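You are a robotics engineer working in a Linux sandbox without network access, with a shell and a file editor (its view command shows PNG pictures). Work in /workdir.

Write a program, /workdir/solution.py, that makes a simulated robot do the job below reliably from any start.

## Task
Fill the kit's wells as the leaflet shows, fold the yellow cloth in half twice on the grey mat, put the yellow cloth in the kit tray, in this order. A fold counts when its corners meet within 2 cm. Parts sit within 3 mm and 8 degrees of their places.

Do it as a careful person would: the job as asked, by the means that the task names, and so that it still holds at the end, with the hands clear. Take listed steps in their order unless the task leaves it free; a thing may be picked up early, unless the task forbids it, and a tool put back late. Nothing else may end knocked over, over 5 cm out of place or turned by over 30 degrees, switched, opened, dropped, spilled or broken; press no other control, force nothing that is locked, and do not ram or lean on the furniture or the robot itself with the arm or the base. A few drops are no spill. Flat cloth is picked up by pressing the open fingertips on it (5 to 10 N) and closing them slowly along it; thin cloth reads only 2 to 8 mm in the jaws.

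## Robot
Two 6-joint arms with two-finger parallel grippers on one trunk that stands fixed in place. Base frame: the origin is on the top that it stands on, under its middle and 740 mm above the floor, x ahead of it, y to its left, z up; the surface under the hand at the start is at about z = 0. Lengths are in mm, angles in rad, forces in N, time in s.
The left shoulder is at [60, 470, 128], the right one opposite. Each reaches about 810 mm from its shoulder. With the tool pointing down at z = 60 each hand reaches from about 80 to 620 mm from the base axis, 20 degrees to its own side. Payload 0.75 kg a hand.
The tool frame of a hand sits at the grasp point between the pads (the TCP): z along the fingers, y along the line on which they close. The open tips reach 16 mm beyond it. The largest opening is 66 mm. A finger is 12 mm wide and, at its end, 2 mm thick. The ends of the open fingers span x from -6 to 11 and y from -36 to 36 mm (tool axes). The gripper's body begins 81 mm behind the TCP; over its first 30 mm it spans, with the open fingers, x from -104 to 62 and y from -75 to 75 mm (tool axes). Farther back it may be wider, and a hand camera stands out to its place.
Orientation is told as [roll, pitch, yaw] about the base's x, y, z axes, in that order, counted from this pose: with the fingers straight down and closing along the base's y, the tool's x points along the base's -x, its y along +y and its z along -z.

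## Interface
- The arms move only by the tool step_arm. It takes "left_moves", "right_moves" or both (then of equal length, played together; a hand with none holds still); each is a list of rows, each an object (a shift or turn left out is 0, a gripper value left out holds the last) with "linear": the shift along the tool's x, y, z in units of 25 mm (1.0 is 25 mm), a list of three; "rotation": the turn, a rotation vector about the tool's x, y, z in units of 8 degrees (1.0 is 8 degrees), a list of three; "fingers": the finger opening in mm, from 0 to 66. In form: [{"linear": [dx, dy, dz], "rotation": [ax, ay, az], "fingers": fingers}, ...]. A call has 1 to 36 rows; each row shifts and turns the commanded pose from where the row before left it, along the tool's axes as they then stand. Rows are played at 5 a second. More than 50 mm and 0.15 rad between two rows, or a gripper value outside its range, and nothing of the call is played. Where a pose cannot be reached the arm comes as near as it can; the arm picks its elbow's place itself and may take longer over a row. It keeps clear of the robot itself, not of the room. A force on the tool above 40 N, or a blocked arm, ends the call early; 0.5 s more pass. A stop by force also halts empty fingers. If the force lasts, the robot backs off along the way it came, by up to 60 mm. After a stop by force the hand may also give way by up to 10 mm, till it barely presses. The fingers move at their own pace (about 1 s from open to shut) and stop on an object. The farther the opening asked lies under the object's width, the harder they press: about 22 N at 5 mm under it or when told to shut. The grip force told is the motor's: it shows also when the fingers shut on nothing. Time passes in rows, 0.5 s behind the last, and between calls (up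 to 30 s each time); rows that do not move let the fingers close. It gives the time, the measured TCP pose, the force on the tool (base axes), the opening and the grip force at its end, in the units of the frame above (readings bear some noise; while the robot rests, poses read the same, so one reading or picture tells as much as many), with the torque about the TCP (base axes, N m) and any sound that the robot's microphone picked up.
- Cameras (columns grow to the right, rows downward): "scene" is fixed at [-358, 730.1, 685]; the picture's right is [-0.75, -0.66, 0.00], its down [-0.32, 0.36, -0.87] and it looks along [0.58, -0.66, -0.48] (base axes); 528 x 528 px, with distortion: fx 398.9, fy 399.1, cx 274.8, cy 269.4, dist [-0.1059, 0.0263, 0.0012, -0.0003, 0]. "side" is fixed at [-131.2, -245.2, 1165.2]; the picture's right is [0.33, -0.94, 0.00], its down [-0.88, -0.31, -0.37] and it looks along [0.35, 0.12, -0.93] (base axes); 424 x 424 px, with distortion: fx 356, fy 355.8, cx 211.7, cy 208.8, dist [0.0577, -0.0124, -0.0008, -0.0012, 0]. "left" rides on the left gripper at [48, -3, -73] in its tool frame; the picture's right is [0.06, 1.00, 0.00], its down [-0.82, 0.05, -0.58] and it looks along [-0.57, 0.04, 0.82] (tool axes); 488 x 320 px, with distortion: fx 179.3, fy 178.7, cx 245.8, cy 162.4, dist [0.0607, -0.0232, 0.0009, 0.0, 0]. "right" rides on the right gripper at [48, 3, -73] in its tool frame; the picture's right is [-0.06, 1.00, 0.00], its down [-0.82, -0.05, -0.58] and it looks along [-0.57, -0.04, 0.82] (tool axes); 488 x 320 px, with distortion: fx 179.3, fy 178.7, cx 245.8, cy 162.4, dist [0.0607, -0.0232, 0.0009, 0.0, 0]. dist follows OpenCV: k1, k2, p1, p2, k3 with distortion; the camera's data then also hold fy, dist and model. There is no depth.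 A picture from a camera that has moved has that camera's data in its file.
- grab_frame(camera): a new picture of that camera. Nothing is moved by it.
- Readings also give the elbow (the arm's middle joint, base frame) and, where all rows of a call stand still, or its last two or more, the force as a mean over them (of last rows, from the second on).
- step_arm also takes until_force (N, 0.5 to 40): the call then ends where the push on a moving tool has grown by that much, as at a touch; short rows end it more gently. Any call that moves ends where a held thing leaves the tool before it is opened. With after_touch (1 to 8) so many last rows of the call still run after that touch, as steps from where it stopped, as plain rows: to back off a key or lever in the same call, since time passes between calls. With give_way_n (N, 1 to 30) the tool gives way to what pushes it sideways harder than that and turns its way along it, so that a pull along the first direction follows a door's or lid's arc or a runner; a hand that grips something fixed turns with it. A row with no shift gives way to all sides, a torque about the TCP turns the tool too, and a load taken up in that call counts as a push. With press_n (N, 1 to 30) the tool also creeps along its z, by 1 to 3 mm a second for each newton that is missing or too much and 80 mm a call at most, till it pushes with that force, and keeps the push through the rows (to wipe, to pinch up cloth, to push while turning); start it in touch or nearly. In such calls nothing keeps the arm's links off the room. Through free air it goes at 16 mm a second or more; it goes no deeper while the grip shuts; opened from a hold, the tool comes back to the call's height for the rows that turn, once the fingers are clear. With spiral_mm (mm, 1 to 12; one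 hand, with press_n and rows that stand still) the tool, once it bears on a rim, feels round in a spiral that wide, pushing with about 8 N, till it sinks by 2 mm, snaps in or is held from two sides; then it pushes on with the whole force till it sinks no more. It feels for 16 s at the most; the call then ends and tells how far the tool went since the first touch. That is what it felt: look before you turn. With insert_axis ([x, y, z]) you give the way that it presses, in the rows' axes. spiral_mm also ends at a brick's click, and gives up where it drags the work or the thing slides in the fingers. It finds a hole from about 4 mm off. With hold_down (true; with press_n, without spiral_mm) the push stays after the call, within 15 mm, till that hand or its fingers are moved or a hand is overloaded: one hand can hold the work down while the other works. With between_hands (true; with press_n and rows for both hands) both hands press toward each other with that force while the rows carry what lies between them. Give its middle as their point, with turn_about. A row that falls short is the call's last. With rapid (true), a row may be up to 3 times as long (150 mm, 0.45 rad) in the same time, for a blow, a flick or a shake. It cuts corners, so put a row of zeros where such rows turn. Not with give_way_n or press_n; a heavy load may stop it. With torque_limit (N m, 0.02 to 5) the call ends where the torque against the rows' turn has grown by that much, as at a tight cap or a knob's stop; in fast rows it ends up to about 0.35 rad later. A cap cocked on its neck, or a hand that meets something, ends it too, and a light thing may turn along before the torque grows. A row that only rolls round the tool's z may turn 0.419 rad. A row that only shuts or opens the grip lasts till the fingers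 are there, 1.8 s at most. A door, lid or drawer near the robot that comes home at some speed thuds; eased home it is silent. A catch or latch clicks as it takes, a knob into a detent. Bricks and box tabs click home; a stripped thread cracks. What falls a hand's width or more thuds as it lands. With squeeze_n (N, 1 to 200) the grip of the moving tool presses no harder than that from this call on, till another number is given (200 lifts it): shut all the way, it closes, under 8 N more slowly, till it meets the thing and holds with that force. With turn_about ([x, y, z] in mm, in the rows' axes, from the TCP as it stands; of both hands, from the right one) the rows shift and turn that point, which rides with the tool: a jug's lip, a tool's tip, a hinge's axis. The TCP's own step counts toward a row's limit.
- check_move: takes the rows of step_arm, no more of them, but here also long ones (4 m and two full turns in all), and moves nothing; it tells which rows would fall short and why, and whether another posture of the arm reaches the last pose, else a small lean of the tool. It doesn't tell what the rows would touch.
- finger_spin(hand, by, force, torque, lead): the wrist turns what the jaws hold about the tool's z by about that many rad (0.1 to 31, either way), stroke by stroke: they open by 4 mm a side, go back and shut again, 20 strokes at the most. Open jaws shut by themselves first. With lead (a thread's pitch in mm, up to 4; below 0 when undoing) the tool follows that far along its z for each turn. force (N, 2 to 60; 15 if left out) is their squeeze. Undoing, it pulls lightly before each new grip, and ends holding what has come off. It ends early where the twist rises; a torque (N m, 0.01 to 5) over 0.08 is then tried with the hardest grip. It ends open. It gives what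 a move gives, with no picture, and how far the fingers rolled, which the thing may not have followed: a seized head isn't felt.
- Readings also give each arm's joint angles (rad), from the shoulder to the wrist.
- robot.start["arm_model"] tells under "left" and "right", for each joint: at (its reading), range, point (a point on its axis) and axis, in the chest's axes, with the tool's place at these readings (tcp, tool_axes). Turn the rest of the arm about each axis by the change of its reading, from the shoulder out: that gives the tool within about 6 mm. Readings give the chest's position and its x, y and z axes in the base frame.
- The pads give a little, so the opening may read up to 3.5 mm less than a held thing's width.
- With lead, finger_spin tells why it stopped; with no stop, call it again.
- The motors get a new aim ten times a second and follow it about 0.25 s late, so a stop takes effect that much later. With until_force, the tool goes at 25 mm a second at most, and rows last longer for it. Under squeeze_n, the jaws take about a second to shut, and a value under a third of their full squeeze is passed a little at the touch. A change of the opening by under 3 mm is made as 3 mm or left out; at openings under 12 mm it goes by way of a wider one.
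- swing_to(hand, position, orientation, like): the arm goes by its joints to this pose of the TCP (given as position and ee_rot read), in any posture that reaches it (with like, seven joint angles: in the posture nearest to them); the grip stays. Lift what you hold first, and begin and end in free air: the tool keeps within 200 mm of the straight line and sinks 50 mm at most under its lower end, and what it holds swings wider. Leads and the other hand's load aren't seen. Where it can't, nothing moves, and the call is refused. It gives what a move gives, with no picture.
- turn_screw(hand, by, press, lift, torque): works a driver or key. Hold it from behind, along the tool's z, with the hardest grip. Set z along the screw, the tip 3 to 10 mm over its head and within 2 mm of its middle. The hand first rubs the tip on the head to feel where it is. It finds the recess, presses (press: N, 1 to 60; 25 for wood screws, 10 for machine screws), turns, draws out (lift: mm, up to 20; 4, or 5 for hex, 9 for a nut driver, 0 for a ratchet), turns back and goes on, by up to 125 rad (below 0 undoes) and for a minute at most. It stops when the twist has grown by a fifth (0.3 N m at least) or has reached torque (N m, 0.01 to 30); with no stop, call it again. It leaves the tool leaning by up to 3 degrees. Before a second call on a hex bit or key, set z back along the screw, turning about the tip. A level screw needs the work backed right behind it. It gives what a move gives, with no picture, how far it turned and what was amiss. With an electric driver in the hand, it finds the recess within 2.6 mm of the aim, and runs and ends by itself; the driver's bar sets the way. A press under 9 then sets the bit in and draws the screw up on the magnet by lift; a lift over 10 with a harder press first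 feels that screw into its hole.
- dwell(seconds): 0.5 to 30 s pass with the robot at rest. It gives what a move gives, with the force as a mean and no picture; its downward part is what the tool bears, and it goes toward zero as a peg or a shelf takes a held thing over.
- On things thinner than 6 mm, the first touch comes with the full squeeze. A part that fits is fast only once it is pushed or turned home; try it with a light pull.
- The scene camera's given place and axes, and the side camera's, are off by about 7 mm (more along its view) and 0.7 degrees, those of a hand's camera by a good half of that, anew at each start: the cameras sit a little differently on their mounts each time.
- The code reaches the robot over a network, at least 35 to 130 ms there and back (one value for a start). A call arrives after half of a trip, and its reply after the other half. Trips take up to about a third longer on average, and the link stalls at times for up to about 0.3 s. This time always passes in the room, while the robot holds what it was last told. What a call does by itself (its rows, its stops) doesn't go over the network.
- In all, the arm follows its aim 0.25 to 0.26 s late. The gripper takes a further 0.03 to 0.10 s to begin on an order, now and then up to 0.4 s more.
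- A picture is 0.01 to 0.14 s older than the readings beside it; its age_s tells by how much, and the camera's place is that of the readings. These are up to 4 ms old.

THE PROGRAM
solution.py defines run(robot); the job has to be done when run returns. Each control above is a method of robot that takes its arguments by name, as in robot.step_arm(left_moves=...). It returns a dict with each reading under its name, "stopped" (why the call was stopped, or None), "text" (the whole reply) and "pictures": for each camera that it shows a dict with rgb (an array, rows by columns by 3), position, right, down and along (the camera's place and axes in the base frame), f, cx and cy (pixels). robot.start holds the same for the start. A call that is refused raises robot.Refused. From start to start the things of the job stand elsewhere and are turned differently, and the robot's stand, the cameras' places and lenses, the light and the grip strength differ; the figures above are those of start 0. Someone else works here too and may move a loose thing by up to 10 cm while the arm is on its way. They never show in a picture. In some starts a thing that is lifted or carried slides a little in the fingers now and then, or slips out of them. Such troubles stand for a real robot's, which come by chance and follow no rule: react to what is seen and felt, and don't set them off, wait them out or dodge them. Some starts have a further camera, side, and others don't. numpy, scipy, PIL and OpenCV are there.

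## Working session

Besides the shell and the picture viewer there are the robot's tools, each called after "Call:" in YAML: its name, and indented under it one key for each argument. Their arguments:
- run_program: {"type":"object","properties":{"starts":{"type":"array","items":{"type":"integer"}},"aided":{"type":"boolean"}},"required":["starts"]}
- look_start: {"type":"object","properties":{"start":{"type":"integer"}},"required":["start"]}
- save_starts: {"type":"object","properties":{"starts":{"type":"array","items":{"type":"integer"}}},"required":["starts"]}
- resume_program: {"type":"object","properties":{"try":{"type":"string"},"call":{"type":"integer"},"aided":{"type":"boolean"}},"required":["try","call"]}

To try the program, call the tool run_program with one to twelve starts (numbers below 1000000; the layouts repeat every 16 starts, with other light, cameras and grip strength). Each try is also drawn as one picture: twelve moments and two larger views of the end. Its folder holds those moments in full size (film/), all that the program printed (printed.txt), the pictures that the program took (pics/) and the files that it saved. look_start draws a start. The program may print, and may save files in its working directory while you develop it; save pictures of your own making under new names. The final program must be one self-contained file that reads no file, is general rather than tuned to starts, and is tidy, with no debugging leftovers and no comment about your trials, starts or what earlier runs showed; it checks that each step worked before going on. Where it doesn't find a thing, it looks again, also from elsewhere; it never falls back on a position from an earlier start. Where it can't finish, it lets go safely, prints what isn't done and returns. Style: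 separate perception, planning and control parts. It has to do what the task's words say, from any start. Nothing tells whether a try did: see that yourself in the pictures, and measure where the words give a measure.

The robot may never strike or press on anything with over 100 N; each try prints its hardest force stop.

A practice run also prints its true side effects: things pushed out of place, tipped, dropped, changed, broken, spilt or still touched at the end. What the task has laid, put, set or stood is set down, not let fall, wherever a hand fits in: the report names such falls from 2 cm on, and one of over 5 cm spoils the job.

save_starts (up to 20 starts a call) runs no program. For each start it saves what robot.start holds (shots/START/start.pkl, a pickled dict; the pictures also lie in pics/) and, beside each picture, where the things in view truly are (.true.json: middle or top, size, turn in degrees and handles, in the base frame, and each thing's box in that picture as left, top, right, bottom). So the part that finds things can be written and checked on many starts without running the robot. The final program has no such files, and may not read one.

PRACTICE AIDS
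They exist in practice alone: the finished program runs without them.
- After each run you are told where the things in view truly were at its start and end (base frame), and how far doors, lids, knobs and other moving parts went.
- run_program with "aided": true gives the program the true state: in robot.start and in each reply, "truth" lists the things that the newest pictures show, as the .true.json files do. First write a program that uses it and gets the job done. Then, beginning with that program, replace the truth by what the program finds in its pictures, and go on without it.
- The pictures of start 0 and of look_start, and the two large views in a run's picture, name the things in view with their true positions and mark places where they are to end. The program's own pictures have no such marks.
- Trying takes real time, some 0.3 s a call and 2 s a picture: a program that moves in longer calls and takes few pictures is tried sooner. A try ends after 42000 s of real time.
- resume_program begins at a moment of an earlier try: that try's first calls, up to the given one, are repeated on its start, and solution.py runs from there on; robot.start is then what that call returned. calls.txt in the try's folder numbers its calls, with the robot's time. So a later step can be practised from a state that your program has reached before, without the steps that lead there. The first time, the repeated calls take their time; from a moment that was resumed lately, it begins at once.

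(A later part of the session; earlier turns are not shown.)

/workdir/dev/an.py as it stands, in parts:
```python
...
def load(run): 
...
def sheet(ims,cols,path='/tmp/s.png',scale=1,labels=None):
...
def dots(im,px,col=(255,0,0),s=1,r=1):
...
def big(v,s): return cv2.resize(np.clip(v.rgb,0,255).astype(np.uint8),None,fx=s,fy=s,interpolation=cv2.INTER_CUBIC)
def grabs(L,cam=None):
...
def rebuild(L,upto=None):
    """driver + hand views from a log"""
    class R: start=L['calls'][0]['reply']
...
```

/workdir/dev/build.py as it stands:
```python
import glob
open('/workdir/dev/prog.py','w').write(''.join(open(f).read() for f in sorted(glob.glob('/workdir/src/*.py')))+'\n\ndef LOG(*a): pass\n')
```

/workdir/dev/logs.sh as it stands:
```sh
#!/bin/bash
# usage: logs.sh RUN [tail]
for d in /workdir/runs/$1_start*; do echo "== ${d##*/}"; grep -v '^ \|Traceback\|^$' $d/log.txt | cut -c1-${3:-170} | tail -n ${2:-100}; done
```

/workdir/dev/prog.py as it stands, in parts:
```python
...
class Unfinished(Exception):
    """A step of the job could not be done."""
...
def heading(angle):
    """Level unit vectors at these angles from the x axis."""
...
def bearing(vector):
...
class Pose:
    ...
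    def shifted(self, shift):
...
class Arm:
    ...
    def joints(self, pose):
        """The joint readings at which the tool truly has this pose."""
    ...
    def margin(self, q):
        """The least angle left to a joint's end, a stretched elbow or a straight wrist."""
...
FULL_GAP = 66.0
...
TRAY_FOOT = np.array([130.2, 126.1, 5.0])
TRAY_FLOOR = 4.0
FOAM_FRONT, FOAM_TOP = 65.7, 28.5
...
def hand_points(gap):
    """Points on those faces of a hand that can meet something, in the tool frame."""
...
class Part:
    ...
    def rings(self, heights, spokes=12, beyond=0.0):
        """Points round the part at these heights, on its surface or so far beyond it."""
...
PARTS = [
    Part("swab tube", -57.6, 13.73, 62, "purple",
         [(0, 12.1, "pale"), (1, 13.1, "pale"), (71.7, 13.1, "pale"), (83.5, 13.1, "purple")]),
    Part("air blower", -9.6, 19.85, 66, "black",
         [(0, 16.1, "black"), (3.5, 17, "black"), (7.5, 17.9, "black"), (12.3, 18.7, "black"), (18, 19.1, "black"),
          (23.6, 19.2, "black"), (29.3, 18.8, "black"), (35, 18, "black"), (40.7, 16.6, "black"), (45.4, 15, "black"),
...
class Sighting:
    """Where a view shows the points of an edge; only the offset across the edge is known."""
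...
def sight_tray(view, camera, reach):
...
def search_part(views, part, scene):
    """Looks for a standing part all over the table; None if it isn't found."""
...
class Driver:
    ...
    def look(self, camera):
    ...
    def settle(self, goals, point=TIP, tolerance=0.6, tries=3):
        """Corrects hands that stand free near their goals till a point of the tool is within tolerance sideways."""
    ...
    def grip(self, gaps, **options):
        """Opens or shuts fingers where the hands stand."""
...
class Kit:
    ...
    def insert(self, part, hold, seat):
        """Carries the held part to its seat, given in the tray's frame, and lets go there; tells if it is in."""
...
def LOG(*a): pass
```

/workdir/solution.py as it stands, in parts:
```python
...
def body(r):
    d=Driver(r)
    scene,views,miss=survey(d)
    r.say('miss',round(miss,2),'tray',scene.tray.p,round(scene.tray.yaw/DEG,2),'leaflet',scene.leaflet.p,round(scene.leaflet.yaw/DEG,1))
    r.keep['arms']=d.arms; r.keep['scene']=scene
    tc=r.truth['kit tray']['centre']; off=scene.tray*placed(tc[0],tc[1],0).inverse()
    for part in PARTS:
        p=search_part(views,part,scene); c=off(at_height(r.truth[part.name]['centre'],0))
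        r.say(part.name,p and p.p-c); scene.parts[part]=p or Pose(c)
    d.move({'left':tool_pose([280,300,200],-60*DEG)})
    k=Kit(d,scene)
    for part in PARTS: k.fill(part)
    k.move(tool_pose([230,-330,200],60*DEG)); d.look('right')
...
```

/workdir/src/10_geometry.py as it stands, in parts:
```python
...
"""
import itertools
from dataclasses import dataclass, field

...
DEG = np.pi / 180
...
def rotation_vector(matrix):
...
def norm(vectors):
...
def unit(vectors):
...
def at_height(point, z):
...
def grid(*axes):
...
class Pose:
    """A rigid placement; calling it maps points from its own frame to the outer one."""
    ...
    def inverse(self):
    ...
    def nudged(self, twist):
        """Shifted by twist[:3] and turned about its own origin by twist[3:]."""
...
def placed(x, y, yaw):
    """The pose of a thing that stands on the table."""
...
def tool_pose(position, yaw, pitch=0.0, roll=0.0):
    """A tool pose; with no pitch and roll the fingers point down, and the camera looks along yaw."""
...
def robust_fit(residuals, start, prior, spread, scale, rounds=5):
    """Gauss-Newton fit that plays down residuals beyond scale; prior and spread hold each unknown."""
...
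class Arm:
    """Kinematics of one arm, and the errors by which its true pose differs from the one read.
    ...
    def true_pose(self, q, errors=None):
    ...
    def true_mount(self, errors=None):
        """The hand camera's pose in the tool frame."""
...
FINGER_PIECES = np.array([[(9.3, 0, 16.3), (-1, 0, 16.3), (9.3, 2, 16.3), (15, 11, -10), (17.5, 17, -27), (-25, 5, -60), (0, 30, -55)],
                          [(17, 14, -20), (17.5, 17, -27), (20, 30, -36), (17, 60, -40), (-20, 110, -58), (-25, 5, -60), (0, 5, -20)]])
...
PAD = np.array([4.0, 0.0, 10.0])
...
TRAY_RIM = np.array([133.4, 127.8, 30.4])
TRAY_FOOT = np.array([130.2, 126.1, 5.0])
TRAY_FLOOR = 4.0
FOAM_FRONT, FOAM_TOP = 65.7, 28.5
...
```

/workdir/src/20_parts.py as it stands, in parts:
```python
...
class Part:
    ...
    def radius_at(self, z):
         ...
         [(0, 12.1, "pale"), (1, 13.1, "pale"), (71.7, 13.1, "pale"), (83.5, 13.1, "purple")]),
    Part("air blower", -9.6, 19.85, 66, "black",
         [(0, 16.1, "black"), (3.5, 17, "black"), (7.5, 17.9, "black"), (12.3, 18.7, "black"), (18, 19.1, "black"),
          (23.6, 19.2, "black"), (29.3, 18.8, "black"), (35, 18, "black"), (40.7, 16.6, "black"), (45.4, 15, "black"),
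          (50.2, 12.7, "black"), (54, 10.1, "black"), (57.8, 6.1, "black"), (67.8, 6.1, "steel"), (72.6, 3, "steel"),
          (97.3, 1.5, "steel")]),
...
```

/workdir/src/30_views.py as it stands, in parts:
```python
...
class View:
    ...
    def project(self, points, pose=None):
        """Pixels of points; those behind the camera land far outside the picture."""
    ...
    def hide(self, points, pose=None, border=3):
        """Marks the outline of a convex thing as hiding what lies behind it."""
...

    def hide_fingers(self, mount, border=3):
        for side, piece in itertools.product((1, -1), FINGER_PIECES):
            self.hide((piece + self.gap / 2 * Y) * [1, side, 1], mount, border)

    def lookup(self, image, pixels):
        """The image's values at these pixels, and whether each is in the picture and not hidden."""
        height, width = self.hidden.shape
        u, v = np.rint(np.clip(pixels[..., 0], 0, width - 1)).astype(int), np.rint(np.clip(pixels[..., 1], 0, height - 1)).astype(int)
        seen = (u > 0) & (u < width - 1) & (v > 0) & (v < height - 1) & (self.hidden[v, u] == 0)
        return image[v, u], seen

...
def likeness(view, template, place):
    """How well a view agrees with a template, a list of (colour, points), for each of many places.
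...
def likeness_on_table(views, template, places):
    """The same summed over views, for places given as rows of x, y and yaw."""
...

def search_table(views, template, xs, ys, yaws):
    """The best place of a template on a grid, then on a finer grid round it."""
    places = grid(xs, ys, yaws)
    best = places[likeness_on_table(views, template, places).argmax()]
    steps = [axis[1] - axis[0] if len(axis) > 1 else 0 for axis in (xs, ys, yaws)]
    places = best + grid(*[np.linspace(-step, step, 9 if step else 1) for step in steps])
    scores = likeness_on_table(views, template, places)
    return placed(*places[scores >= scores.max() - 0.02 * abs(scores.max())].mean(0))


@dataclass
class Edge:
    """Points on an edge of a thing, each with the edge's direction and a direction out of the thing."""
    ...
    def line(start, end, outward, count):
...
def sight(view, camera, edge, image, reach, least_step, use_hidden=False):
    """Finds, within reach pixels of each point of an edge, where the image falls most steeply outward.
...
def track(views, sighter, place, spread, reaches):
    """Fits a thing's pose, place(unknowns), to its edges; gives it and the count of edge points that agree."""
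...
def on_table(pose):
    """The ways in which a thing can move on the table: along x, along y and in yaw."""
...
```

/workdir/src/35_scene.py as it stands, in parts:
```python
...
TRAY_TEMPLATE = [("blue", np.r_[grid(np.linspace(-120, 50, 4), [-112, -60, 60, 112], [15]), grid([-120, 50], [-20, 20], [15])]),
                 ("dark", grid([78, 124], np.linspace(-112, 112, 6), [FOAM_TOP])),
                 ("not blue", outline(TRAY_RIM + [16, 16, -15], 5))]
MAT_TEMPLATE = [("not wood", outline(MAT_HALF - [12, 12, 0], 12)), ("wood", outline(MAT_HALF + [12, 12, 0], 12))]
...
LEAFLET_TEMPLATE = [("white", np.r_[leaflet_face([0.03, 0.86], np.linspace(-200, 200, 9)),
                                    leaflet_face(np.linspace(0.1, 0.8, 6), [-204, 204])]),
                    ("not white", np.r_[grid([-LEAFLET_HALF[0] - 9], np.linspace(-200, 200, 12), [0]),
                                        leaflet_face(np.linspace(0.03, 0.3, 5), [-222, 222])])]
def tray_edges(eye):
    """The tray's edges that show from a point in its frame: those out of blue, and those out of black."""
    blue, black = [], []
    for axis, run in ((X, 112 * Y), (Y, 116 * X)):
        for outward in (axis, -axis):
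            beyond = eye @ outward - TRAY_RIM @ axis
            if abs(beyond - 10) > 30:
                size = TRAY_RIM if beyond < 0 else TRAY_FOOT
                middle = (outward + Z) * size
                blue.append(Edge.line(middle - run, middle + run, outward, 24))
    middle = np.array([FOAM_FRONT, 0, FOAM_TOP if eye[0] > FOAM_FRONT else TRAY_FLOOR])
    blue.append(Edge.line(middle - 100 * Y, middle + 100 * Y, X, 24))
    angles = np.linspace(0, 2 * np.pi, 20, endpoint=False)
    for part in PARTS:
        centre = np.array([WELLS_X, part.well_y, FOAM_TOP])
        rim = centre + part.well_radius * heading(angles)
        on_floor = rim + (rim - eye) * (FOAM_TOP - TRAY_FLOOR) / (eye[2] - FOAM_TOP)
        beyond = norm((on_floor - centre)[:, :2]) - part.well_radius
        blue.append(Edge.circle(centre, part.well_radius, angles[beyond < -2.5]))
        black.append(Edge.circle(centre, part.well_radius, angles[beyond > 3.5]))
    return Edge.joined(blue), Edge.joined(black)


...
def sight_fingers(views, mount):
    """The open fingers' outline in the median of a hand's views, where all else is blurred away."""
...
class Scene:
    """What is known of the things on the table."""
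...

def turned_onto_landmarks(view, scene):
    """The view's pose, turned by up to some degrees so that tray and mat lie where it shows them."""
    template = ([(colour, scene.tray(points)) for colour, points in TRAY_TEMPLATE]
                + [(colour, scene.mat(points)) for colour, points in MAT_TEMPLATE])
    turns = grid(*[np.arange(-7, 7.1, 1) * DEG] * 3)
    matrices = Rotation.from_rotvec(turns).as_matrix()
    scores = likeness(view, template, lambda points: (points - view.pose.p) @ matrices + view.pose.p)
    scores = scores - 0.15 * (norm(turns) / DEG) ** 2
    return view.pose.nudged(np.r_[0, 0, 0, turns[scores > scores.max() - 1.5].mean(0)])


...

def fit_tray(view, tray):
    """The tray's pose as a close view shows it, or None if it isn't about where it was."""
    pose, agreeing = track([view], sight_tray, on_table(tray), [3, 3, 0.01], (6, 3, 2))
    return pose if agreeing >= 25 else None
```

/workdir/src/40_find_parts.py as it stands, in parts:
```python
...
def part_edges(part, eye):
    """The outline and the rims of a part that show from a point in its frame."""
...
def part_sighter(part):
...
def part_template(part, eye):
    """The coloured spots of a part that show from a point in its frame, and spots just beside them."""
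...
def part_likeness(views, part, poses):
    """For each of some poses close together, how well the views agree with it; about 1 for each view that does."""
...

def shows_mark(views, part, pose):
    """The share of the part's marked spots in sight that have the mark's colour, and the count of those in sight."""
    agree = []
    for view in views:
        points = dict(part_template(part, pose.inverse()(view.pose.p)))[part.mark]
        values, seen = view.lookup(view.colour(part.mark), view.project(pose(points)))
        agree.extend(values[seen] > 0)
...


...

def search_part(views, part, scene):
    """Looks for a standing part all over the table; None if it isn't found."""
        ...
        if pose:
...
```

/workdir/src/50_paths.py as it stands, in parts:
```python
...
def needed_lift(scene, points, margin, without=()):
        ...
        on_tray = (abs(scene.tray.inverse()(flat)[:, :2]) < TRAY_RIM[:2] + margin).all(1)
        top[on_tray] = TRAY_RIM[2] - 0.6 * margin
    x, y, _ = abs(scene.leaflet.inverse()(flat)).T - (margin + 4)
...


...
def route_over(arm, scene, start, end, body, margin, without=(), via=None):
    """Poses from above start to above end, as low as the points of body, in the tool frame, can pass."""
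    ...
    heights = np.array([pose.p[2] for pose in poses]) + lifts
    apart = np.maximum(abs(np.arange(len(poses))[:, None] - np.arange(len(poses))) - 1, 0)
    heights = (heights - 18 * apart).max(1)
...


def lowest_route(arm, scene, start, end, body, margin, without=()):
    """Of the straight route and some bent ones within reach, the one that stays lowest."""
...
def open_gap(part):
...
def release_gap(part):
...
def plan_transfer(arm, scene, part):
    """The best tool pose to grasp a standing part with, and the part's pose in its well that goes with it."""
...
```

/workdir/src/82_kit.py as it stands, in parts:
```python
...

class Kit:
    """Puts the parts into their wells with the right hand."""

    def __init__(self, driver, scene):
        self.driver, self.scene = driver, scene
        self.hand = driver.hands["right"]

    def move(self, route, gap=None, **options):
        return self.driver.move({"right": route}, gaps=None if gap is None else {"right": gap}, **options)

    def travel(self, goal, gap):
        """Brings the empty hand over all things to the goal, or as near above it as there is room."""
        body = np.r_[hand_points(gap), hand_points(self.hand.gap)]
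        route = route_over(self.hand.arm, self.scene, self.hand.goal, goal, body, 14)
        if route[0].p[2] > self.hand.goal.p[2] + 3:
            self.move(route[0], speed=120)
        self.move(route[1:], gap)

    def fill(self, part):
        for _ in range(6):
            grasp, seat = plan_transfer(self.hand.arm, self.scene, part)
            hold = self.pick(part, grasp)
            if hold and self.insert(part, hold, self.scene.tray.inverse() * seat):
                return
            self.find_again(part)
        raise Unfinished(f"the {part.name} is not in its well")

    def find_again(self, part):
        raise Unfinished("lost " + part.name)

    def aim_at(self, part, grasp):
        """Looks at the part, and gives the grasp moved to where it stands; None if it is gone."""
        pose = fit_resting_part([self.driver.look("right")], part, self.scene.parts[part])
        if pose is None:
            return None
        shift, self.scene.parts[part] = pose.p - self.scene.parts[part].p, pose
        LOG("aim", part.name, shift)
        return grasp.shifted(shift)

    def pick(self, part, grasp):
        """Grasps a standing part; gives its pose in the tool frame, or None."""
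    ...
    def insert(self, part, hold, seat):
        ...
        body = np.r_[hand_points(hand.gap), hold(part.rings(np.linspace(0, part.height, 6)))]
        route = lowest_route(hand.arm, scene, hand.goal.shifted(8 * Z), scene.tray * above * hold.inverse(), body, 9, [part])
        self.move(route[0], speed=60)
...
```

View /tmp/s.png

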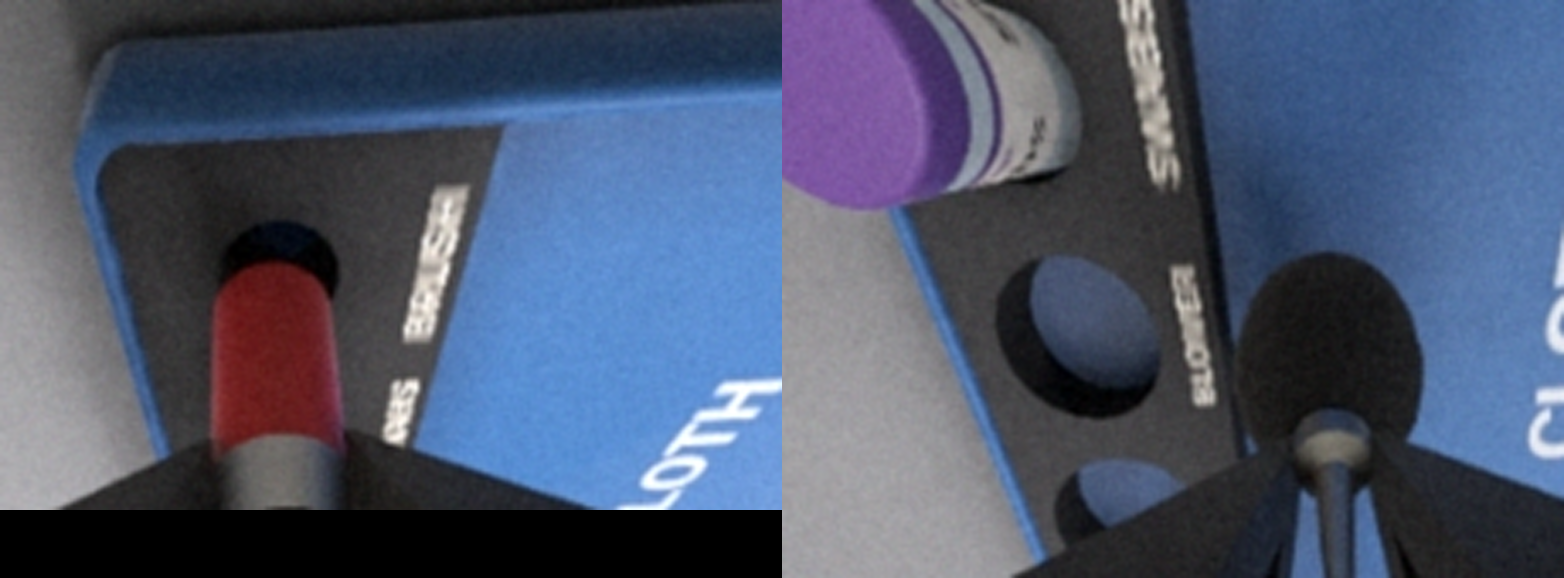

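```bash
cd /workdir && python3 - <<'E'
p='src/30_views.py'; s=open(p).read()
a=s.index('def search_table'); b=s.index('@dataclass\nclass Edge')
s=s[:a]+'''def search_table(views, template, xs, ys, yaws, tries=1):
    """The best place of a template: on a grid, then on a finer grid round each of the best few."""
    places, results = grid(xs, ys, yaws), []
    steps = np.array([axis[1] - axis[0] for axis in (xs, ys, yaws)])
    coarse = likeness_on_table(views, template, places)
    for _ in range(tries):
        best = places[coarse.argmax()]
        coarse[(abs(places - best) < 1.5 * steps).all(1)] = -np.inf
        near = best + steps * grid(*[np.linspace(-1, 1, 9)] * 3)
        scores = likeness_on_table(views, template, near)
        results.append((scores.max(), near[scores >= scores.max() - 0.02 * abs(scores.max())].mean(0)))
    return placed(*max(results, key=lambda result: result[0])[1])


'''+s[b:]
open(p,'w').write(s)

p='src/35_scene.py'; s=open(p).read()
a=s.index('def turned_onto_landmarks'); b=s.index('def fit_tray')
s=s[:a]+'''def turned_onto_mat(view, mat):
    """The view's pose, turned by up to some degrees so that the mat lies where the view shows it."""
    turns = grid(*[np.arange(-7, 7.1, 1) * DEG] * 3)
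    matrices = Rotation.from_rotvec(turns).as_matrix()
    scores = likeness(view, MAT_TEMPLATE, lambda points: (mat(points) - view.pose.p) @ matrices + view.pose.p)
    scores = scores - 0.1 * (norm(turns) / DEG) ** 2
    return view.pose.nudged(np.r_[0, 0, 0, turns[scores > scores.max() - 1].mean(0)])


def adjust(arms, views, fingers, landmarks, reaches):
    """Fits the arms' errors and the poses of landmarks, given as {sighter: pose}, to all views at once.

    Sets the errors and the views' poses; gives the landmarks' poses and how many edge points of each agree.
    """
    count = len(Arm.ERROR_SPREAD) * len(arms)
    spread = np.r_[np.tile(Arm.ERROR_SPREAD, len(arms)), [50, 50, 0.2] * len(landmarks)]
    x = np.r_[np.concatenate([arm.errors for arm in arms.values()]), np.zeros(3 * len(landmarks))]

    def unpack(x):
        errors = dict(zip(arms, x[:count].reshape(len(arms), -1)))
        cameras = [arms[v.hand].true_pose(v.joints, errors[v.hand]) * arms[v.hand].true_mount(errors[v.hand]) for v in views]
        return errors, cameras, [on_table(pose)(move) for pose, move in zip(landmarks.values(), x[count:].reshape(-1, 3))]

    def misses(x):
        errors, cameras, poses = unpack(x)
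        result = [np.concatenate([seen.misses(view, pose.inverse() * camera) for seen, view, camera in zip(found, views, cameras)])
                  for found, pose in zip(sightings, poses)]
        return result + [2 * seen.misses(view, arms[view.hand].true_mount(errors[view.hand])) for view, seen in fingers]

    poses = list(landmarks.values())
    for reach in reaches:
        sightings = [[sighter(view, pose.inverse() * view.pose, reach) for view in views] for sighter, pose in zip(landmarks, poses)]
        x = robust_fit(lambda x: np.concatenate(misses(x)), x, 0, spread, reach / 6, rounds=3)
        errors, cameras, poses = unpack(x)
        for view, camera in zip(views, cameras):
            view.pose = camera
    for hand, arm in arms.items():
        arm.errors = errors[hand]
    return poses, [int((abs(miss) < 0.7).sum()) for miss in misses(x)[:len(poses)]]


def calibrate(arms, views):
    """Finds mat, tray and leaflet in the hands' views, and the arms' errors with which all views agree."""
    fingers = []
    for hand, arm in arms.items():
        own = [view for view in views if view.hand == hand]
        arm.errors = np.zeros(len(arm.ERROR_SPREAD))
        seen, arm.errors[13:] = sight_fingers(own, arm.mount)
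        fingers.append((own[0], seen))
        for view in own:
            view.hidden[:] = 0
            view.hide_fingers(arm.true_mount())
            view.pose = arm.true_pose(view.joints) * arm.true_mount()
    mat = search_table(views, MAT_TEMPLATE, np.arange(120, 420, 15), np.arange(-220, 100, 15), np.arange(-12, 13, 4) * DEG)
    for view in views:
        view.pose = turned_onto_mat(view, mat)
    (mat,), _ = adjust(arms, views, fingers, {sight_mat: mat}, (12, 8, 4))
    tray = find_tray(views)
    (mat, tray), agreeing = adjust(arms, views, fingers, {sight_mat: mat, sight_tray: tray}, (8, 5, 2.5))
    LOG("agreeing", agreeing)
    leaflet = search_table(views, LEAFLET_TEMPLATE, np.arange(380, 640, 12), np.arange(-320, 240, 16), np.arange(-15, 16, 5) * DEG)
    return Scene(tray, mat, leaflet), agreeing


def find_tray(views):
    return search_table(views, TRAY_TEMPLATE, np.arange(0, 420, 24), np.arange(-420, 330, 24), np.arange(-180, 180, 12) * DEG, tries=6)


'''+s[b:]
s=s.replace('''                blue.append(Edge.line(middle - run, middle + run, outward, 24))
''','''                blue.append(Edge.line(middle - run, middle + run, outward, 32))
    for corner, other, inward in (((1, -1), (1, 1), -X), ((1, 1), (0.6, 1), -Y), ((1, -1), (0.6, -1), Y)):
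        start, end = (np.r_[ends * TRAY_INSIDE, FOAM_TOP] for ends in (np.array(corner), np.array(other)))
        if (eye - start) @ inward < 0:
            start, end = at_height(start, TRAY_RIM[2]), at_height(end, TRAY_RIM[2])
        blue.append(Edge.line(start + 10 * unit(end - start), end - 4 * unit(end - start), inward, int(norm(end - start) / 6)))
''').replace("middle + 100 * Y, X, 24))","middle + 100 * Y, X, 36))").replace("middle - 100 * Y, middle + 100 * Y","middle - 116 * Y, middle + 116 * Y")
s=s.replace("return pose if agreeing >= 25 else None","return pose if agreeing >= 20 else None")
open(p,'w').write(s)
p='src/10_geometry.py'; s=open(p).read()
s=s.replace("TRAY_FLOOR = 4.0","TRAY_INSIDE = np.array([129.5, 123.5])\nTRAY_FLOOR = 4.0")
open(p,'w').write(s)
p='src/50_paths.py'; s=open(p).read()
s=s.replace("TRAY_RIM[2] - 0.6 * margin","TRAY_RIM[2]").replace("np.arange(len(poses))) - 1, 0)","np.arange(len(poses))) - 2, 0)")
open(p,'w').write(s)
E
python3 dev/build.py; cat > dev/calall.py <<'E'
import sys,time,os; sys.path.insert(0,'/workdir/dev')
from an import *
out={}
for f in sorted(sum((glob.glob(f'/workdir/runs/{r}_start*/log.pkl') for r in sys.argv[1:]),[])):
    run=f.split('/')[-2]; L=load(run); g=[i for i,c in grabs(L)]
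    if len(g)<16: continue
    d,views=rebuild(L,g[15]+1); t=time.time()
    scene,ag=calibrate(d.arms,views); T=L['calls'][0]['truth']; tc=T['kit tray']['centre']; off=scene.tray*placed(tc[0],tc[1],0).inverse()
    lf=[c['truth'].get('leaflet') for c in L['calls'][:28]][-1]
    print(run,round(time.time()-t),ag,scene.tray.p[:2],round(scene.tray.yaw/DEG,1),'mat',(scene.mat.p-off([tc[0]+147,-70,0]))[:2],'leaf',(scene.leaflet.p-off(lf['centre']))[:2],round((scene.leaflet.yaw-off.yaw)/DEG-lf['yaw']-90,1))
    _,allv=rebuild(L)
    for v in allv: a=d.arms[v.hand]; v.pose=a.true_pose(v.joints)*a.true_mount(); v.hide_fingers(a.true_mount()); v.rgb=v.rgb.astype(np.uint8); v._colours={}
    pickle.dump((d.arms,scene,allv,off),open(f'/tmp/cal_{run}.pkl','wb'))
E
python3 dev/calall.py 009 010
```

```text
009_start13 7 [381, 2225] [ 131.5 -218.3] 0.2 mat [-0.2 -0.8] leaf [-1.1 -1.9] 0.1
009_start2 7 [364, 2110] [ 123.  -220.9] -0.9 mat [-0.2 -0.5] leaf [1.3 0.4] 0.7
009_start6 6 [358, 1969] [ 123.8 -221.2] 0.6 mat [ 0.8 -0.5] leaf [ 0.7 -0.7] -0.2
009_start8 7 [328, 1927] [  73.6 -220.5] 0.1 mat [ 0.2 -0.7] leaf [ 1.6 -2.1] -0.1
010_start0 7 [386, 2219] [ 124.3 -219.7] 0.4 mat [ 0.6 -0.8] leaf [-0.1 -1.4] 0.2
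010_start1 7 [336, 2146] [ 125.3 -220.9] -0.2 mat [ 0.  -0.9] leaf [0.8 0.6] 0.6
010_start3 7 [369, 2052] [ 123.8 -222.5] -0.1 mat [-0.3 -0.4] leaf [1.7 0.2] 0.5
010_start4 8 [344, 2037] [ 127.9 -220.1] 0.1 mat [-0.2 -0.7] leaf [0.3 3.2] 0.6
010_start6 7 [361, 1985] [ 123.9 -221.1] 0.6 mat [ 0.7 -0.5] leaf [ 0.6 -0.8] -0.2
010_start8 7 [329, 1949] [  73.5 -220.6] 0.1 mat [ 0.3 -0.6] leaf [1.7 0. ] -0.1
```

```bash
cd /workdir && cat > /tmp/a.py <<'E'
import sys,time,os; sys.path.insert(0,'/workdir/dev')
from an import *
np.set_printoptions(precision=2)
G={}
def group(p):
    x,y,z=p
    if abs(x-FOAM_FRONT)<.01: return 'front%d'%z
    if abs(x-TRAY_INSIDE[0])<.01: return 'back%d'%z
    if abs(abs(y)-TRAY_INSIDE[1])<.01: return 'end%+d_%d'%(np.sign(y),z)
    for n,s in(('rim',TRAY_RIM),('foot',TRAY_FOOT)):
        if abs(z-s[2])<.01: return n+('x%+d'%np.sign(x) if abs(abs(x)-s[0])<.01 else 'y%+d'%np.sign(y))
    return 'well%d'%np.argmin([abs(y-q.well_y)/q.well_radius for q in PARTS])
for f in glob.glob('/tmp/cal_*.pkl'):
    arms,scene,views,off=pickle.load(open(f,'rb'))
    for v in views[:16]:
        v.rgb=v.rgb.astype(np.float32); cam=off.inverse()*v.pose; cam=scene.tray.inverse()*v.pose; s=sight_tray(v,cam,2.5); m=s.misses(v,cam)
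        J=np.array([Sighting(s.points+e*.1,s.pixels,s.across).misses(v,cam)-m for e in np.eye(3)]).T*10
        for p,j,mm in zip(s.points,J,m):
            g=group(p); rad=0
            if g[0]=='w': rad=j@unit((p-PARTS[int(g[4])].well.p)*[1,1,0])
            G.setdefault(g,[]).append(np.r_[j,rad,mm,1])
for g in sorted(G):
    A=np.array(G[g]); J=A[:,[0,1,2,3,5]]; x=robust_fit(lambda x:J@x+A[:,4],np.zeros(5),0,np.array([2,2,2,2,1e-4]),.3)
    print(g,len(A),x[:4],np.median(abs(A[:,4])).round(2),np.median(abs(J@x+A[:,4])).round(2))
E
python3 /tmp/a.py
```

```text
back28 2232 [-0.54  0.    0.64  0.  ] 0.46 0.33
back30 1975 [-0.21 -0.   -0.2   0.  ] 0.3 0.29
end+1_28 372 [-0.01 -0.13 -0.    0.  ] 0.15 0.14
end+1_30 297 [ 0.    0.1  -0.02  0.  ] 0.13 0.12
end-1_28 515 [-0.   -0.84 -2.5   0.  ] 0.67 0.22
end-1_30 146 [-0.   -0.49  0.79  0.  ] 0.37 0.18
footx+1 797 [0.7  0.   2.78 0.  ] 0.45 0.45
footy+1 1240 [ 0.   -0.06  0.01  0.  ] 0.19 0.19
footy-1 98 [0.   0.42 0.65 0.  ] 0.38 0.16
front28 2891 [ 0.14 -0.   -0.09  0.  ] 0.17 0.15
front4 372 [ 0.89  0.   -1.85  0.  ] 0.31 0.09
rimx+1 1505 [ 0.78 -0.   -1.51  0.  ] 0.41 0.31
rimx-1 814 [-1.35 -0.   -1.37  0.  ] 0.31 0.26
rimy+1 1085 [ 0.    0.06 -0.19  0.  ] 0.17 0.17
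rimy-1 1458 [0.   0.09 0.82 0.  ] 0.31 0.18
well0 1539 [0.09 0.27 0.05 0.  ] 0.23 0.21
well1 1477 [ 0.09  0.26 -0.15 -0.04] 0.23 0.19
well2 1357 [0.05 0.05 0.1  0.07] 0.2 0.19
well3 1335 [ 0.27  0.04 -0.17 -0.15] 0.22 0.19
well4 1524 [ 0.14  0.31 -0.33 -0.12] 0.24 0.18
```

```bash
cd /workdir && python3 - <<'E'
p='src/10_geometry.py'; s=open(p).read()
s=s.replace("import itertools\n","import copy\nimport itertools\n").replace("[129.5, 123.5]","[129.2, 123.5]")
open(p,'w').write(s)
p='src/30_views.py'; s=open(p).read()
a=s.index('    def hide_fingers'); b=s.index('    def lookup')
s=s[:a]+'''    def hide_fingers(self, mount, border=3, least_x=-np.inf):
        """Starts the hidden area anew with the hand's fingers, as far as they lie beyond least_x."""
        self.hidden = np.zeros_like(self.hidden)
        for side, piece in itertools.product((1, -1), np.maximum(FINGER_PIECES, [least_x, -np.inf, -np.inf])):
            self.hide((piece + self.gap / 2 * Y) * [1, side, 1], mount, border)

'''+s[b:]
open(p,'w').write(s)
p='src/35_scene.py'; s=open(p).read()
s=s.replace("            view.hidden[:] = 0\n","")
open(p,'w').write(s)
p='src/40_find_parts.py'; s=open(p).read()
a=s.index('def shows_mark'); b=s.index('def search_part')
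s=s[:a]+'''def shows_colours(views, part, pose):
    """The share of the part's coloured spots in sight that have their colour, and the count of those in sight."""
    agree = []
    for view in views:
        for colour, points in part_template(part, pose.inverse()(view.pose.p))[::2]:
            values, seen = view.lookup(view.colour(colour), view.project(pose(points)))
            agree.extend(values[seen] > 0)
    return np.sum(agree) / max(len(agree), 1), len(agree)


def fit_part(views, part, place, spread, axes):
    """The pose place(x) of a part by its edges, from x = 0 or from where on a grid its colours fit; None if not there."""
    options = grid(*axes)
    scores = part_likeness(views, part, [place(x) for x in options]) - 0.01 * norm(options / spread)
    fits = []
    for start, weight in ((0, 1.15), (options[scores.argmax()], 1)):
        pose, agreeing = track(views, part_sighter(part), lambda x: place(start + x), spread, (5, 3, 2))
        share, count = shows_colours(views, part, pose)
        if agreeing >= 15 and count >= 5 and share > 0.55:
            fits.append((weight * agreeing * share, pose))
    return max(fits, key=lambda fit: fit[0])[1] if fits else None


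def fit_resting_part(views, part, pose, reach=12):
    shifts = np.arange(-reach, reach + 1, 2.0)
    return fit_part(views, part, on_table(pose), [6, 6, 0.01], (shifts, shifts, [0]))


def fit_held_part(view, part, tool, hold):
    """The pose of a part in the tool frame; it may have slid in the fingers or swung about them."""
    def place(x):
        return tool * Pose(PAD).nudged(np.r_[x, 0]) * Pose(-PAD) * hold

    view = copy.copy(view)
    view.hide_fingers(tool.inverse() * view.pose, 2, PAD[0])
    pose = fit_part([view], part, place, [1.5, 1, 2, 0.02, 0.05],
                    (np.arange(-6, 7, 2), [-1.5, 0, 1.5], np.arange(-6, 19, 3), [0], np.arange(-18, 19, 3) * DEG))
    return pose and tool.inverse() * pose


'''+s[b:].replace('shows_mark','shows_colours')
open(p,'w').write(s)
p='src/82_kit.py'; s=open(p).read()
s=s.replace("body, 9, [part])","body, 10, [part])").replace("-62 * X","-66 * X")
open(p,'w').write(s)
p='src/80_job.py'; s=open(p).read()
open(p,'w').write(s)
p='solution.py'; s=open(p).read()
s=s.replace("round(miss,2)","miss")
open(p,'w').write(s)
E
python3 dev/build.py; cat > /tmp/a.py <<'E'
import sys,time,os; sys.path.insert(0,'/workdir/dev')
from an import *
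ims=[]
for run,i,k in (('010_start1',-4,1),('010_start1',-1,2),('010_start8',-2,1),('010_start1',-7,0),('009_start2',-1,1),('009_start13',-1,1)):
    arms,scene,views,off=pickle.load(open(f'/tmp/cal_{run}.pkl','rb')); v=views[i]; v.rgb=v.rgb.astype(np.float32); part=PARTS[k]
    tool=arms['right'].true_pose(v.joints); pitch=round(np.arcsin(tool.R[2,0])/DEG/12)*12
    hold=(tool_pose(part.grip_height*Z,0,pitch*DEG)*Pose(-PAD)).inverse()
    h=fit_held_part(v,part,tool,hold); print(pitch,h and (h.p-hold.p,rotation_vector(h.R@hold.R.T)/DEG),end=' ')
    h=h or hold; v.hide((tool*h)(part.rings(part.heights))); print(track([v],sight_tray,on_table(scene.tray),[3,3,.01],(6,3,2))[1],(fit_tray(v,scene.tray).p-scene.tray.p))
    cam=(tool*h).inverse()*v.pose; im=big(v,2); dots(im,v.project(part_edges(part,cam.p).points,cam),(0,255,0),2); dots(im,sight_tray(v,scene.tray.inverse()*v.pose,3).pixels,(255,0,0),2); ims.append(im[:460,200:800])
sheet(ims,3,scale=.8)
arms,scene,views,off=pickle.load(open(f'/tmp/cal_010_start8.pkl','rb')); v=views[-1]; v.rgb=v.rgb.astype(np.float32)
print(fit_resting_part([v],PARTS[2],Pose(off([224,-36,0])+[4,-3,0])).p-off([224,-36,0]))
E
python3 /tmp/a.py
```

```text
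0 (array([ 4.5, -0.3, -0.2]), array([0.2, 4. , 0. ])) 74 [ 0.2 -0.3  0. ]
-24 (array([-0.6,  0.2, -3. ]), array([-0.4, -0.2, -0. ])) 31 [ 0.1 -1.2  0. ]
0 (array([ 3. , -0.7,  0.4]), array([0.7, 2.7, 0. ])) 61 [-0.1  0.4  0. ]
12 (array([ 0.4, -0.1, -1.4]), array([ 0.1, -0.1, -0. ])) 54 [-0.5  0.1  0. ]
0 None 59 [ 0.3 -0.2  0. ]
0 (array([ 3.7, -1.1,  0.9]), array([0.9, 2.9, 0. ])) 60 [0.1 0.  0. ]
[ 0.3 -1.7  0. ]
```

View /tmp/s.png

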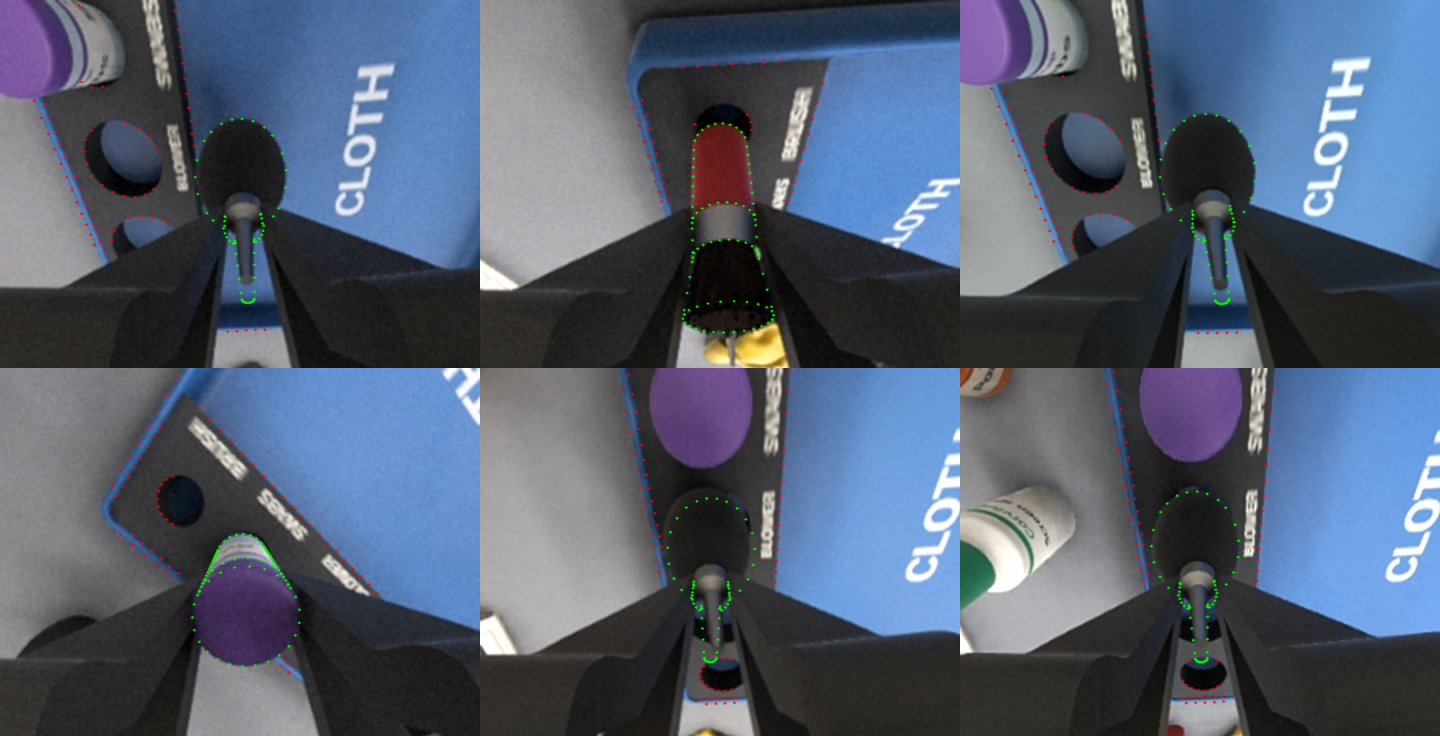

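```bash
cd /workdir && cat > /tmp/a.py <<'E'
import sys,time,os; sys.path.insert(0,'/workdir/dev')
from an import *
ims=[]
for run,i in (('010_start1',-5),('010_start8',-3),('010_start4',-1)):
    L=load(run); print(run,[(c['reply']['right_finger_gap'],c['reply']['right_gripper_force']) for c in L['calls'][44:62] if c['name']=='step_arm'])
    print([(c['truth']['air blower']['centre'][2],c['truth']['air blower']['tilt']) for c in L['calls'][44:64] if c['name']=='grab_frame'])
    arms,scene,views,off=pickle.load(open(f'/tmp/cal_{run}.pkl','rb')); v=views[i]; v.rgb=v.rgb.astype(np.float32); part=PARTS[1]
    p=fit_resting_part([v],part,Pose(off(at_height(L['calls'][0]['truth']['air blower']['centre'],0))))
    cam=p.inverse()*v.pose; im=big(v,4); dots(im,v.project(part_edges(part,cam.p).points,cam),(0,255,0),4); ims.append(im[240:800,760:1240])
sheet(ims,3)
E
python3 /tmp/a.py
```

```text
010_start1 [(32.5, 0.0), (32.5, 0.0), (32.5, 0.1), (32.5, 0.0), (32.5, 0.2), (11.2, 31.4), (11.2, 30.8), (11.2, 30.7), (11.2, 31.2), (11.2, 30.6), (11.2, 31.2), (11.2, 31.1), (11.2, 31.3), (11.2, 31.1), (21.1, 0.1)]
[(49.0, 0), (49.0, 0), (84.0, 1)]
010_start8 [(24.6, 26.0), (35.6, 0.0), (35.6, 0.0), (32.6, 0.1), (32.6, 0.1), (32.6, 0.3), (32.6, 0.2), (32.6, 0.1), (11.2, 25.8), (11.2, 26.3), (11.2, 25.9), (11.2, 26.0), (11.2, 25.9), (21.2, 0.0), (21.2, 0.0)]
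[(49.0, 0), (49.0, 0), (83.0, 1), (53.0, 0)]
010_start4 [(31.7, 0.0), (31.7, 0.0), (31.7, 0.0), (31.7, 0.0), (31.7, 0.1), (13.5, 20.3), (12.0, 21.5), (0.0, 16.3)]
[(49.0, 0), (49.0, 0)]
```

View /tmp/s.png

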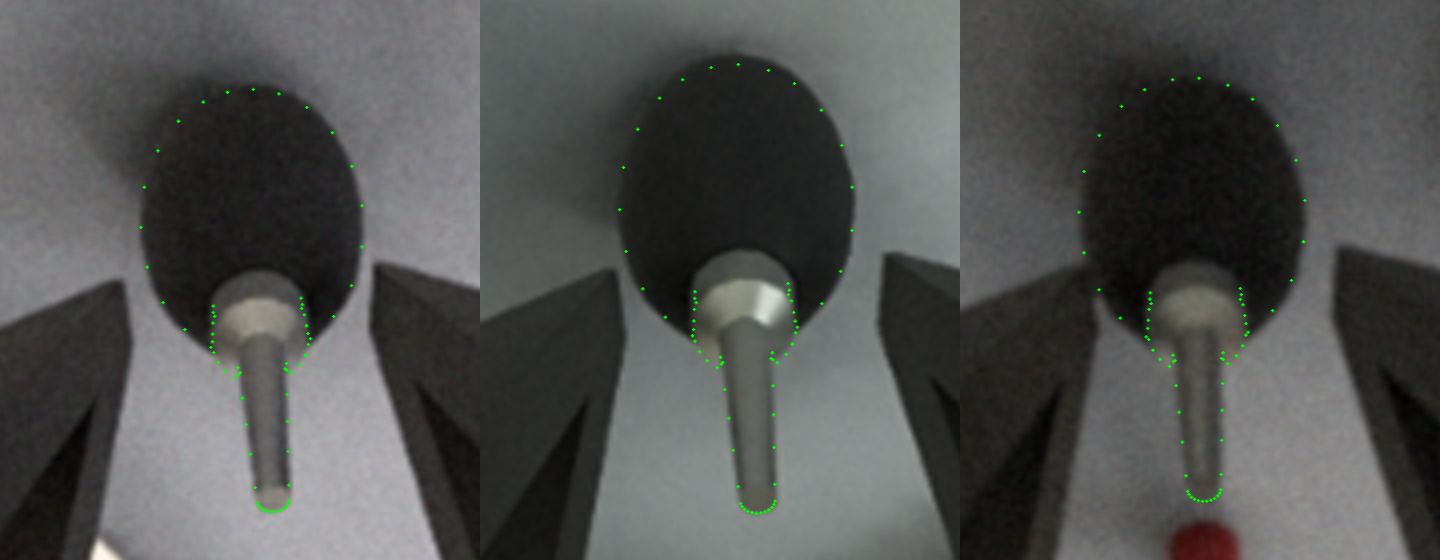

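```bash
cd /workdir
python3 - <<'E'
p='src/20_parts.py'; s=open(p).read()
s=s.replace('19.85, 66,','19.85, 38,').replace('(67.8, 6.1, "steel"), (72.6, 3, "steel")','(65.5, 6.1, "steel"), (69.5, 3, "steel")')
open(p,'w').write(s)
p='src/82_kit.py'; s=open(p).read()
s=s[:s.index('class Kit')]+'''class Kit:
    """Puts the parts into their wells with the right hand."""

    def __init__(self, driver, scene):
        self.driver, self.scene = driver, scene
        self.hand = driver.hands["right"]
        self.load = np.zeros((0, 3))

    def move(self, route, gap=None, **options):
        return self.driver.move({"right": route}, gaps=None if gap is None else {"right": gap}, **options)

    def travel(self, goal, gap=None, without=()):
        """Brings the hand over all things to the goal, or as near above it as there is room."""
        body = np.r_[hand_points(gap or self.hand.gap), hand_points(self.hand.gap), self.load]
        route = route_over(self.hand.arm, self.scene, self.hand.goal, goal, body, 14, without)
        if route[0].p[2] > self.hand.goal.p[2] + 3:
            self.move(route[0], speed=120)
        return self.move(route[1:], gap)

    def look_round(self, spots, gap=None, without=()):
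        """Views of these spots of the table, each from two sides and from above all parts."""
        views = []
        for spot in spots:
            for pose in lookouts(self.hand.arm, spot):
                self.travel(pose, gap, without)
                views.append(self.driver.look("right"))
        return views

    def fill(self, part):
        for _ in range(6):
            grasp, seat = plan_transfer(self.hand.arm, self.scene, part)
            hold = self.pick(part, grasp)
            if hold and self.insert(part, hold, self.scene.tray.inverse() * seat):
                return
            self.find_again(part)
        raise Unfinished(f"the {part.name} is not in its well")

    def find_again(self, part):
        """Looks for a part near where it was, then all over the table."""
        self.load = np.zeros((0, 3))
        last = self.scene.parts.pop(part).p
        self.move(Pose(at_height(self.hand.goal.p, max(self.hand.goal.p[2], 140)), self.hand.goal.R), speed=120)
        views = []
        for spots in ([last], SEARCH_SPOTS[:2], SEARCH_SPOTS[2:]):
            views += self.look_round(spots, FULL_GAP)
            pose = search_part(views, part, self.scene)
            LOG("again", part.name, pose and pose.p)
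            if pose:
                self.scene.parts[part] = pose
                return
        raise Unfinished(f"the {part.name} can't be found")

    def aim_at(self, part, grasp):
        """Looks at the part, and gives the grasp moved to where it stands; None if it is gone."""
        pose = fit_resting_part([self.driver.look("right")], part, self.scene.parts[part])
        if pose is None:
            return None
        shift, self.scene.parts[part] = pose.p - self.scene.parts[part].p, pose
        LOG("aim", part.name, shift)
        return grasp.shifted(shift)

    def pick(self, part, grasp):
        """Grasps a standing part; gives its pose in the tool frame, or None."""
        self.travel(grasp.shifted((part.height - part.grip_height + 20) * Z), open_gap(part))
        grasp = self.aim_at(part, grasp)
        if grasp is None:
            return None
        self.driver.settle({"right": grasp.shifted((self.hand.goal.p[2] - grasp.p[2]) * Z)}, tolerance=2.5)
        if self.move(grasp, speed=70):
            return None
        grasp = self.aim_at(part, grasp)
        if grasp is None:
            return None
        self.driver.settle({"right": grasp}, tolerance=1.1)
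        hold = self.hand.pose.inverse() * placed(*self.scene.parts[part].p[:2], grasp.facing)
        self.driver.grip({"right": 0})
        LOG("gripped", self.hand.gap, hold(part.grip_height * Z))
        if abs(self.hand.gap + 3 - 2 * part.radius_at(part.grip_height)) > 9:
            self.driver.grip({"right": open_gap(part)})
            return None
        return hold.shifted(-hold(part.grip_height * Z)[1] * Y)

    def insert(self, part, hold, seat):
        """Carries the held part to its seat, given in the tray's frame, and lets go there; tells if it is in."""
        driver, scene, hand = self.driver, self.scene, self.hand
        above = seat.shifted((FOAM_TOP + 7 - TRAY_FLOOR) * Z)
        lookout = above.shifted(-66 * X * (part.mark == "black"))
        self.load = hold(part.rings(np.linspace(0, part.height, 6)))
        route = lowest_route(hand.arm, scene, hand.goal.shifted(8 * Z), scene.tray * above * hold.inverse(),
                             np.r_[hand_points(hand.gap), self.load], 10, [part])
        self.move(route[0], speed=60) or self.move(route[1:] + [scene.tray * lookout * hold.inverse()], speed=130)
        for attempt in range(5):
            scene.parts[part] = hand.pose * hold
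            hold = hand.gap > 1.5 and self.line_up(part, hold, above)
            if not hold:
                return False
            self.move((scene.tray * seat * hold.inverse()).shifted(-6 * Z), speed=22, until_force=5)
            foot = (scene.tray * seat).inverse()((hand.pose * hold).p)
            LOG("down", foot, hand.force, hand.gap)
            if foot[2] < 6:
                break
            self.move([scene.tray * pose * hold.inverse() for pose in (above, lookout)], speed=40)
        else:
            raise Unfinished("jam")
        driver.grip({"right": release_gap(part)})
        self.load = np.zeros((0, 3))
        scene.parts[part] = scene.tray * seat
        self.move(hand.goal.shifted((part.height - part.grip_height + 22) * Z), speed=100)
        return True

    def line_up(self, part, hold, above):
        """Measures the held part and the tray, and sets the part's foot over its well; gives how it is held."""
        view = self.driver.look("right")
        seen = fit_held_part(view, part, self.hand.pose, hold)
        if seen is None:
            return None
        LOG("held", seen.p - hold.p, rotation_vector(seen.R @ hold.R.T) / DEG, self.hand.gap)
        hold = seen
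        for other, pose in {**self.scene.parts, part: self.hand.pose * hold}.items():
            view.hide(pose(other.rings(other.heights)))
        tray = fit_tray(view, self.scene.tray)
        if tray is None:
            raise Unfinished("no tray")
        LOG("tray", tray.p - self.scene.tray.p)
        self.scene.tray = tray
        goal = tray * above * hold.inverse()
        if norm(goal.p - self.hand.pose.p) > 4:
            self.move(goal, speed=70)
        self.driver.settle({"right": goal}, hold.p, 0.6, 4)
        LOG("lined", self.hand.pose(hold.p) - goal(hold.p))
        return hold
'''
open(p,'w').write(s)
p='src/50_paths.py'; s=open(p).read()
s+='''

# Spots from which views take in all the table that the right hand works on.
SEARCH_SPOTS = np.array([(380, -380, 0), (320, -60, 0), (150, -220, 0), (260, 120, 0), (330, -540, 0), (520, -330, 0)], float)


def lookouts(arm, spot):
    """Two tool poses from which the hand's camera sees a spot of the table from different sides."""
    outward, chosen = bearing(spot - arm.shoulder), []
    for turn in (-35 * DEG, 35 * DEG):
        options = [tool_pose(at_height(spot - back * heading(outward + turn * share), 215), outward + turn * share, pitch * DEG)
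                   for back, pitch, share in ((30, 5, 1), (90, -10, 1), (160, -25, 0.6), (260, -35, 0.3))]
        chosen += [pose for pose in options if arm.margin(arm.joints(pose)) > 0.08 and norm((pose.p - arm.shoulder)[:2]) > 200][:1]
    return chosen
'''
open(p,'w').write(s)
E
python3 dev/build.py
```

```text
(no output)
```

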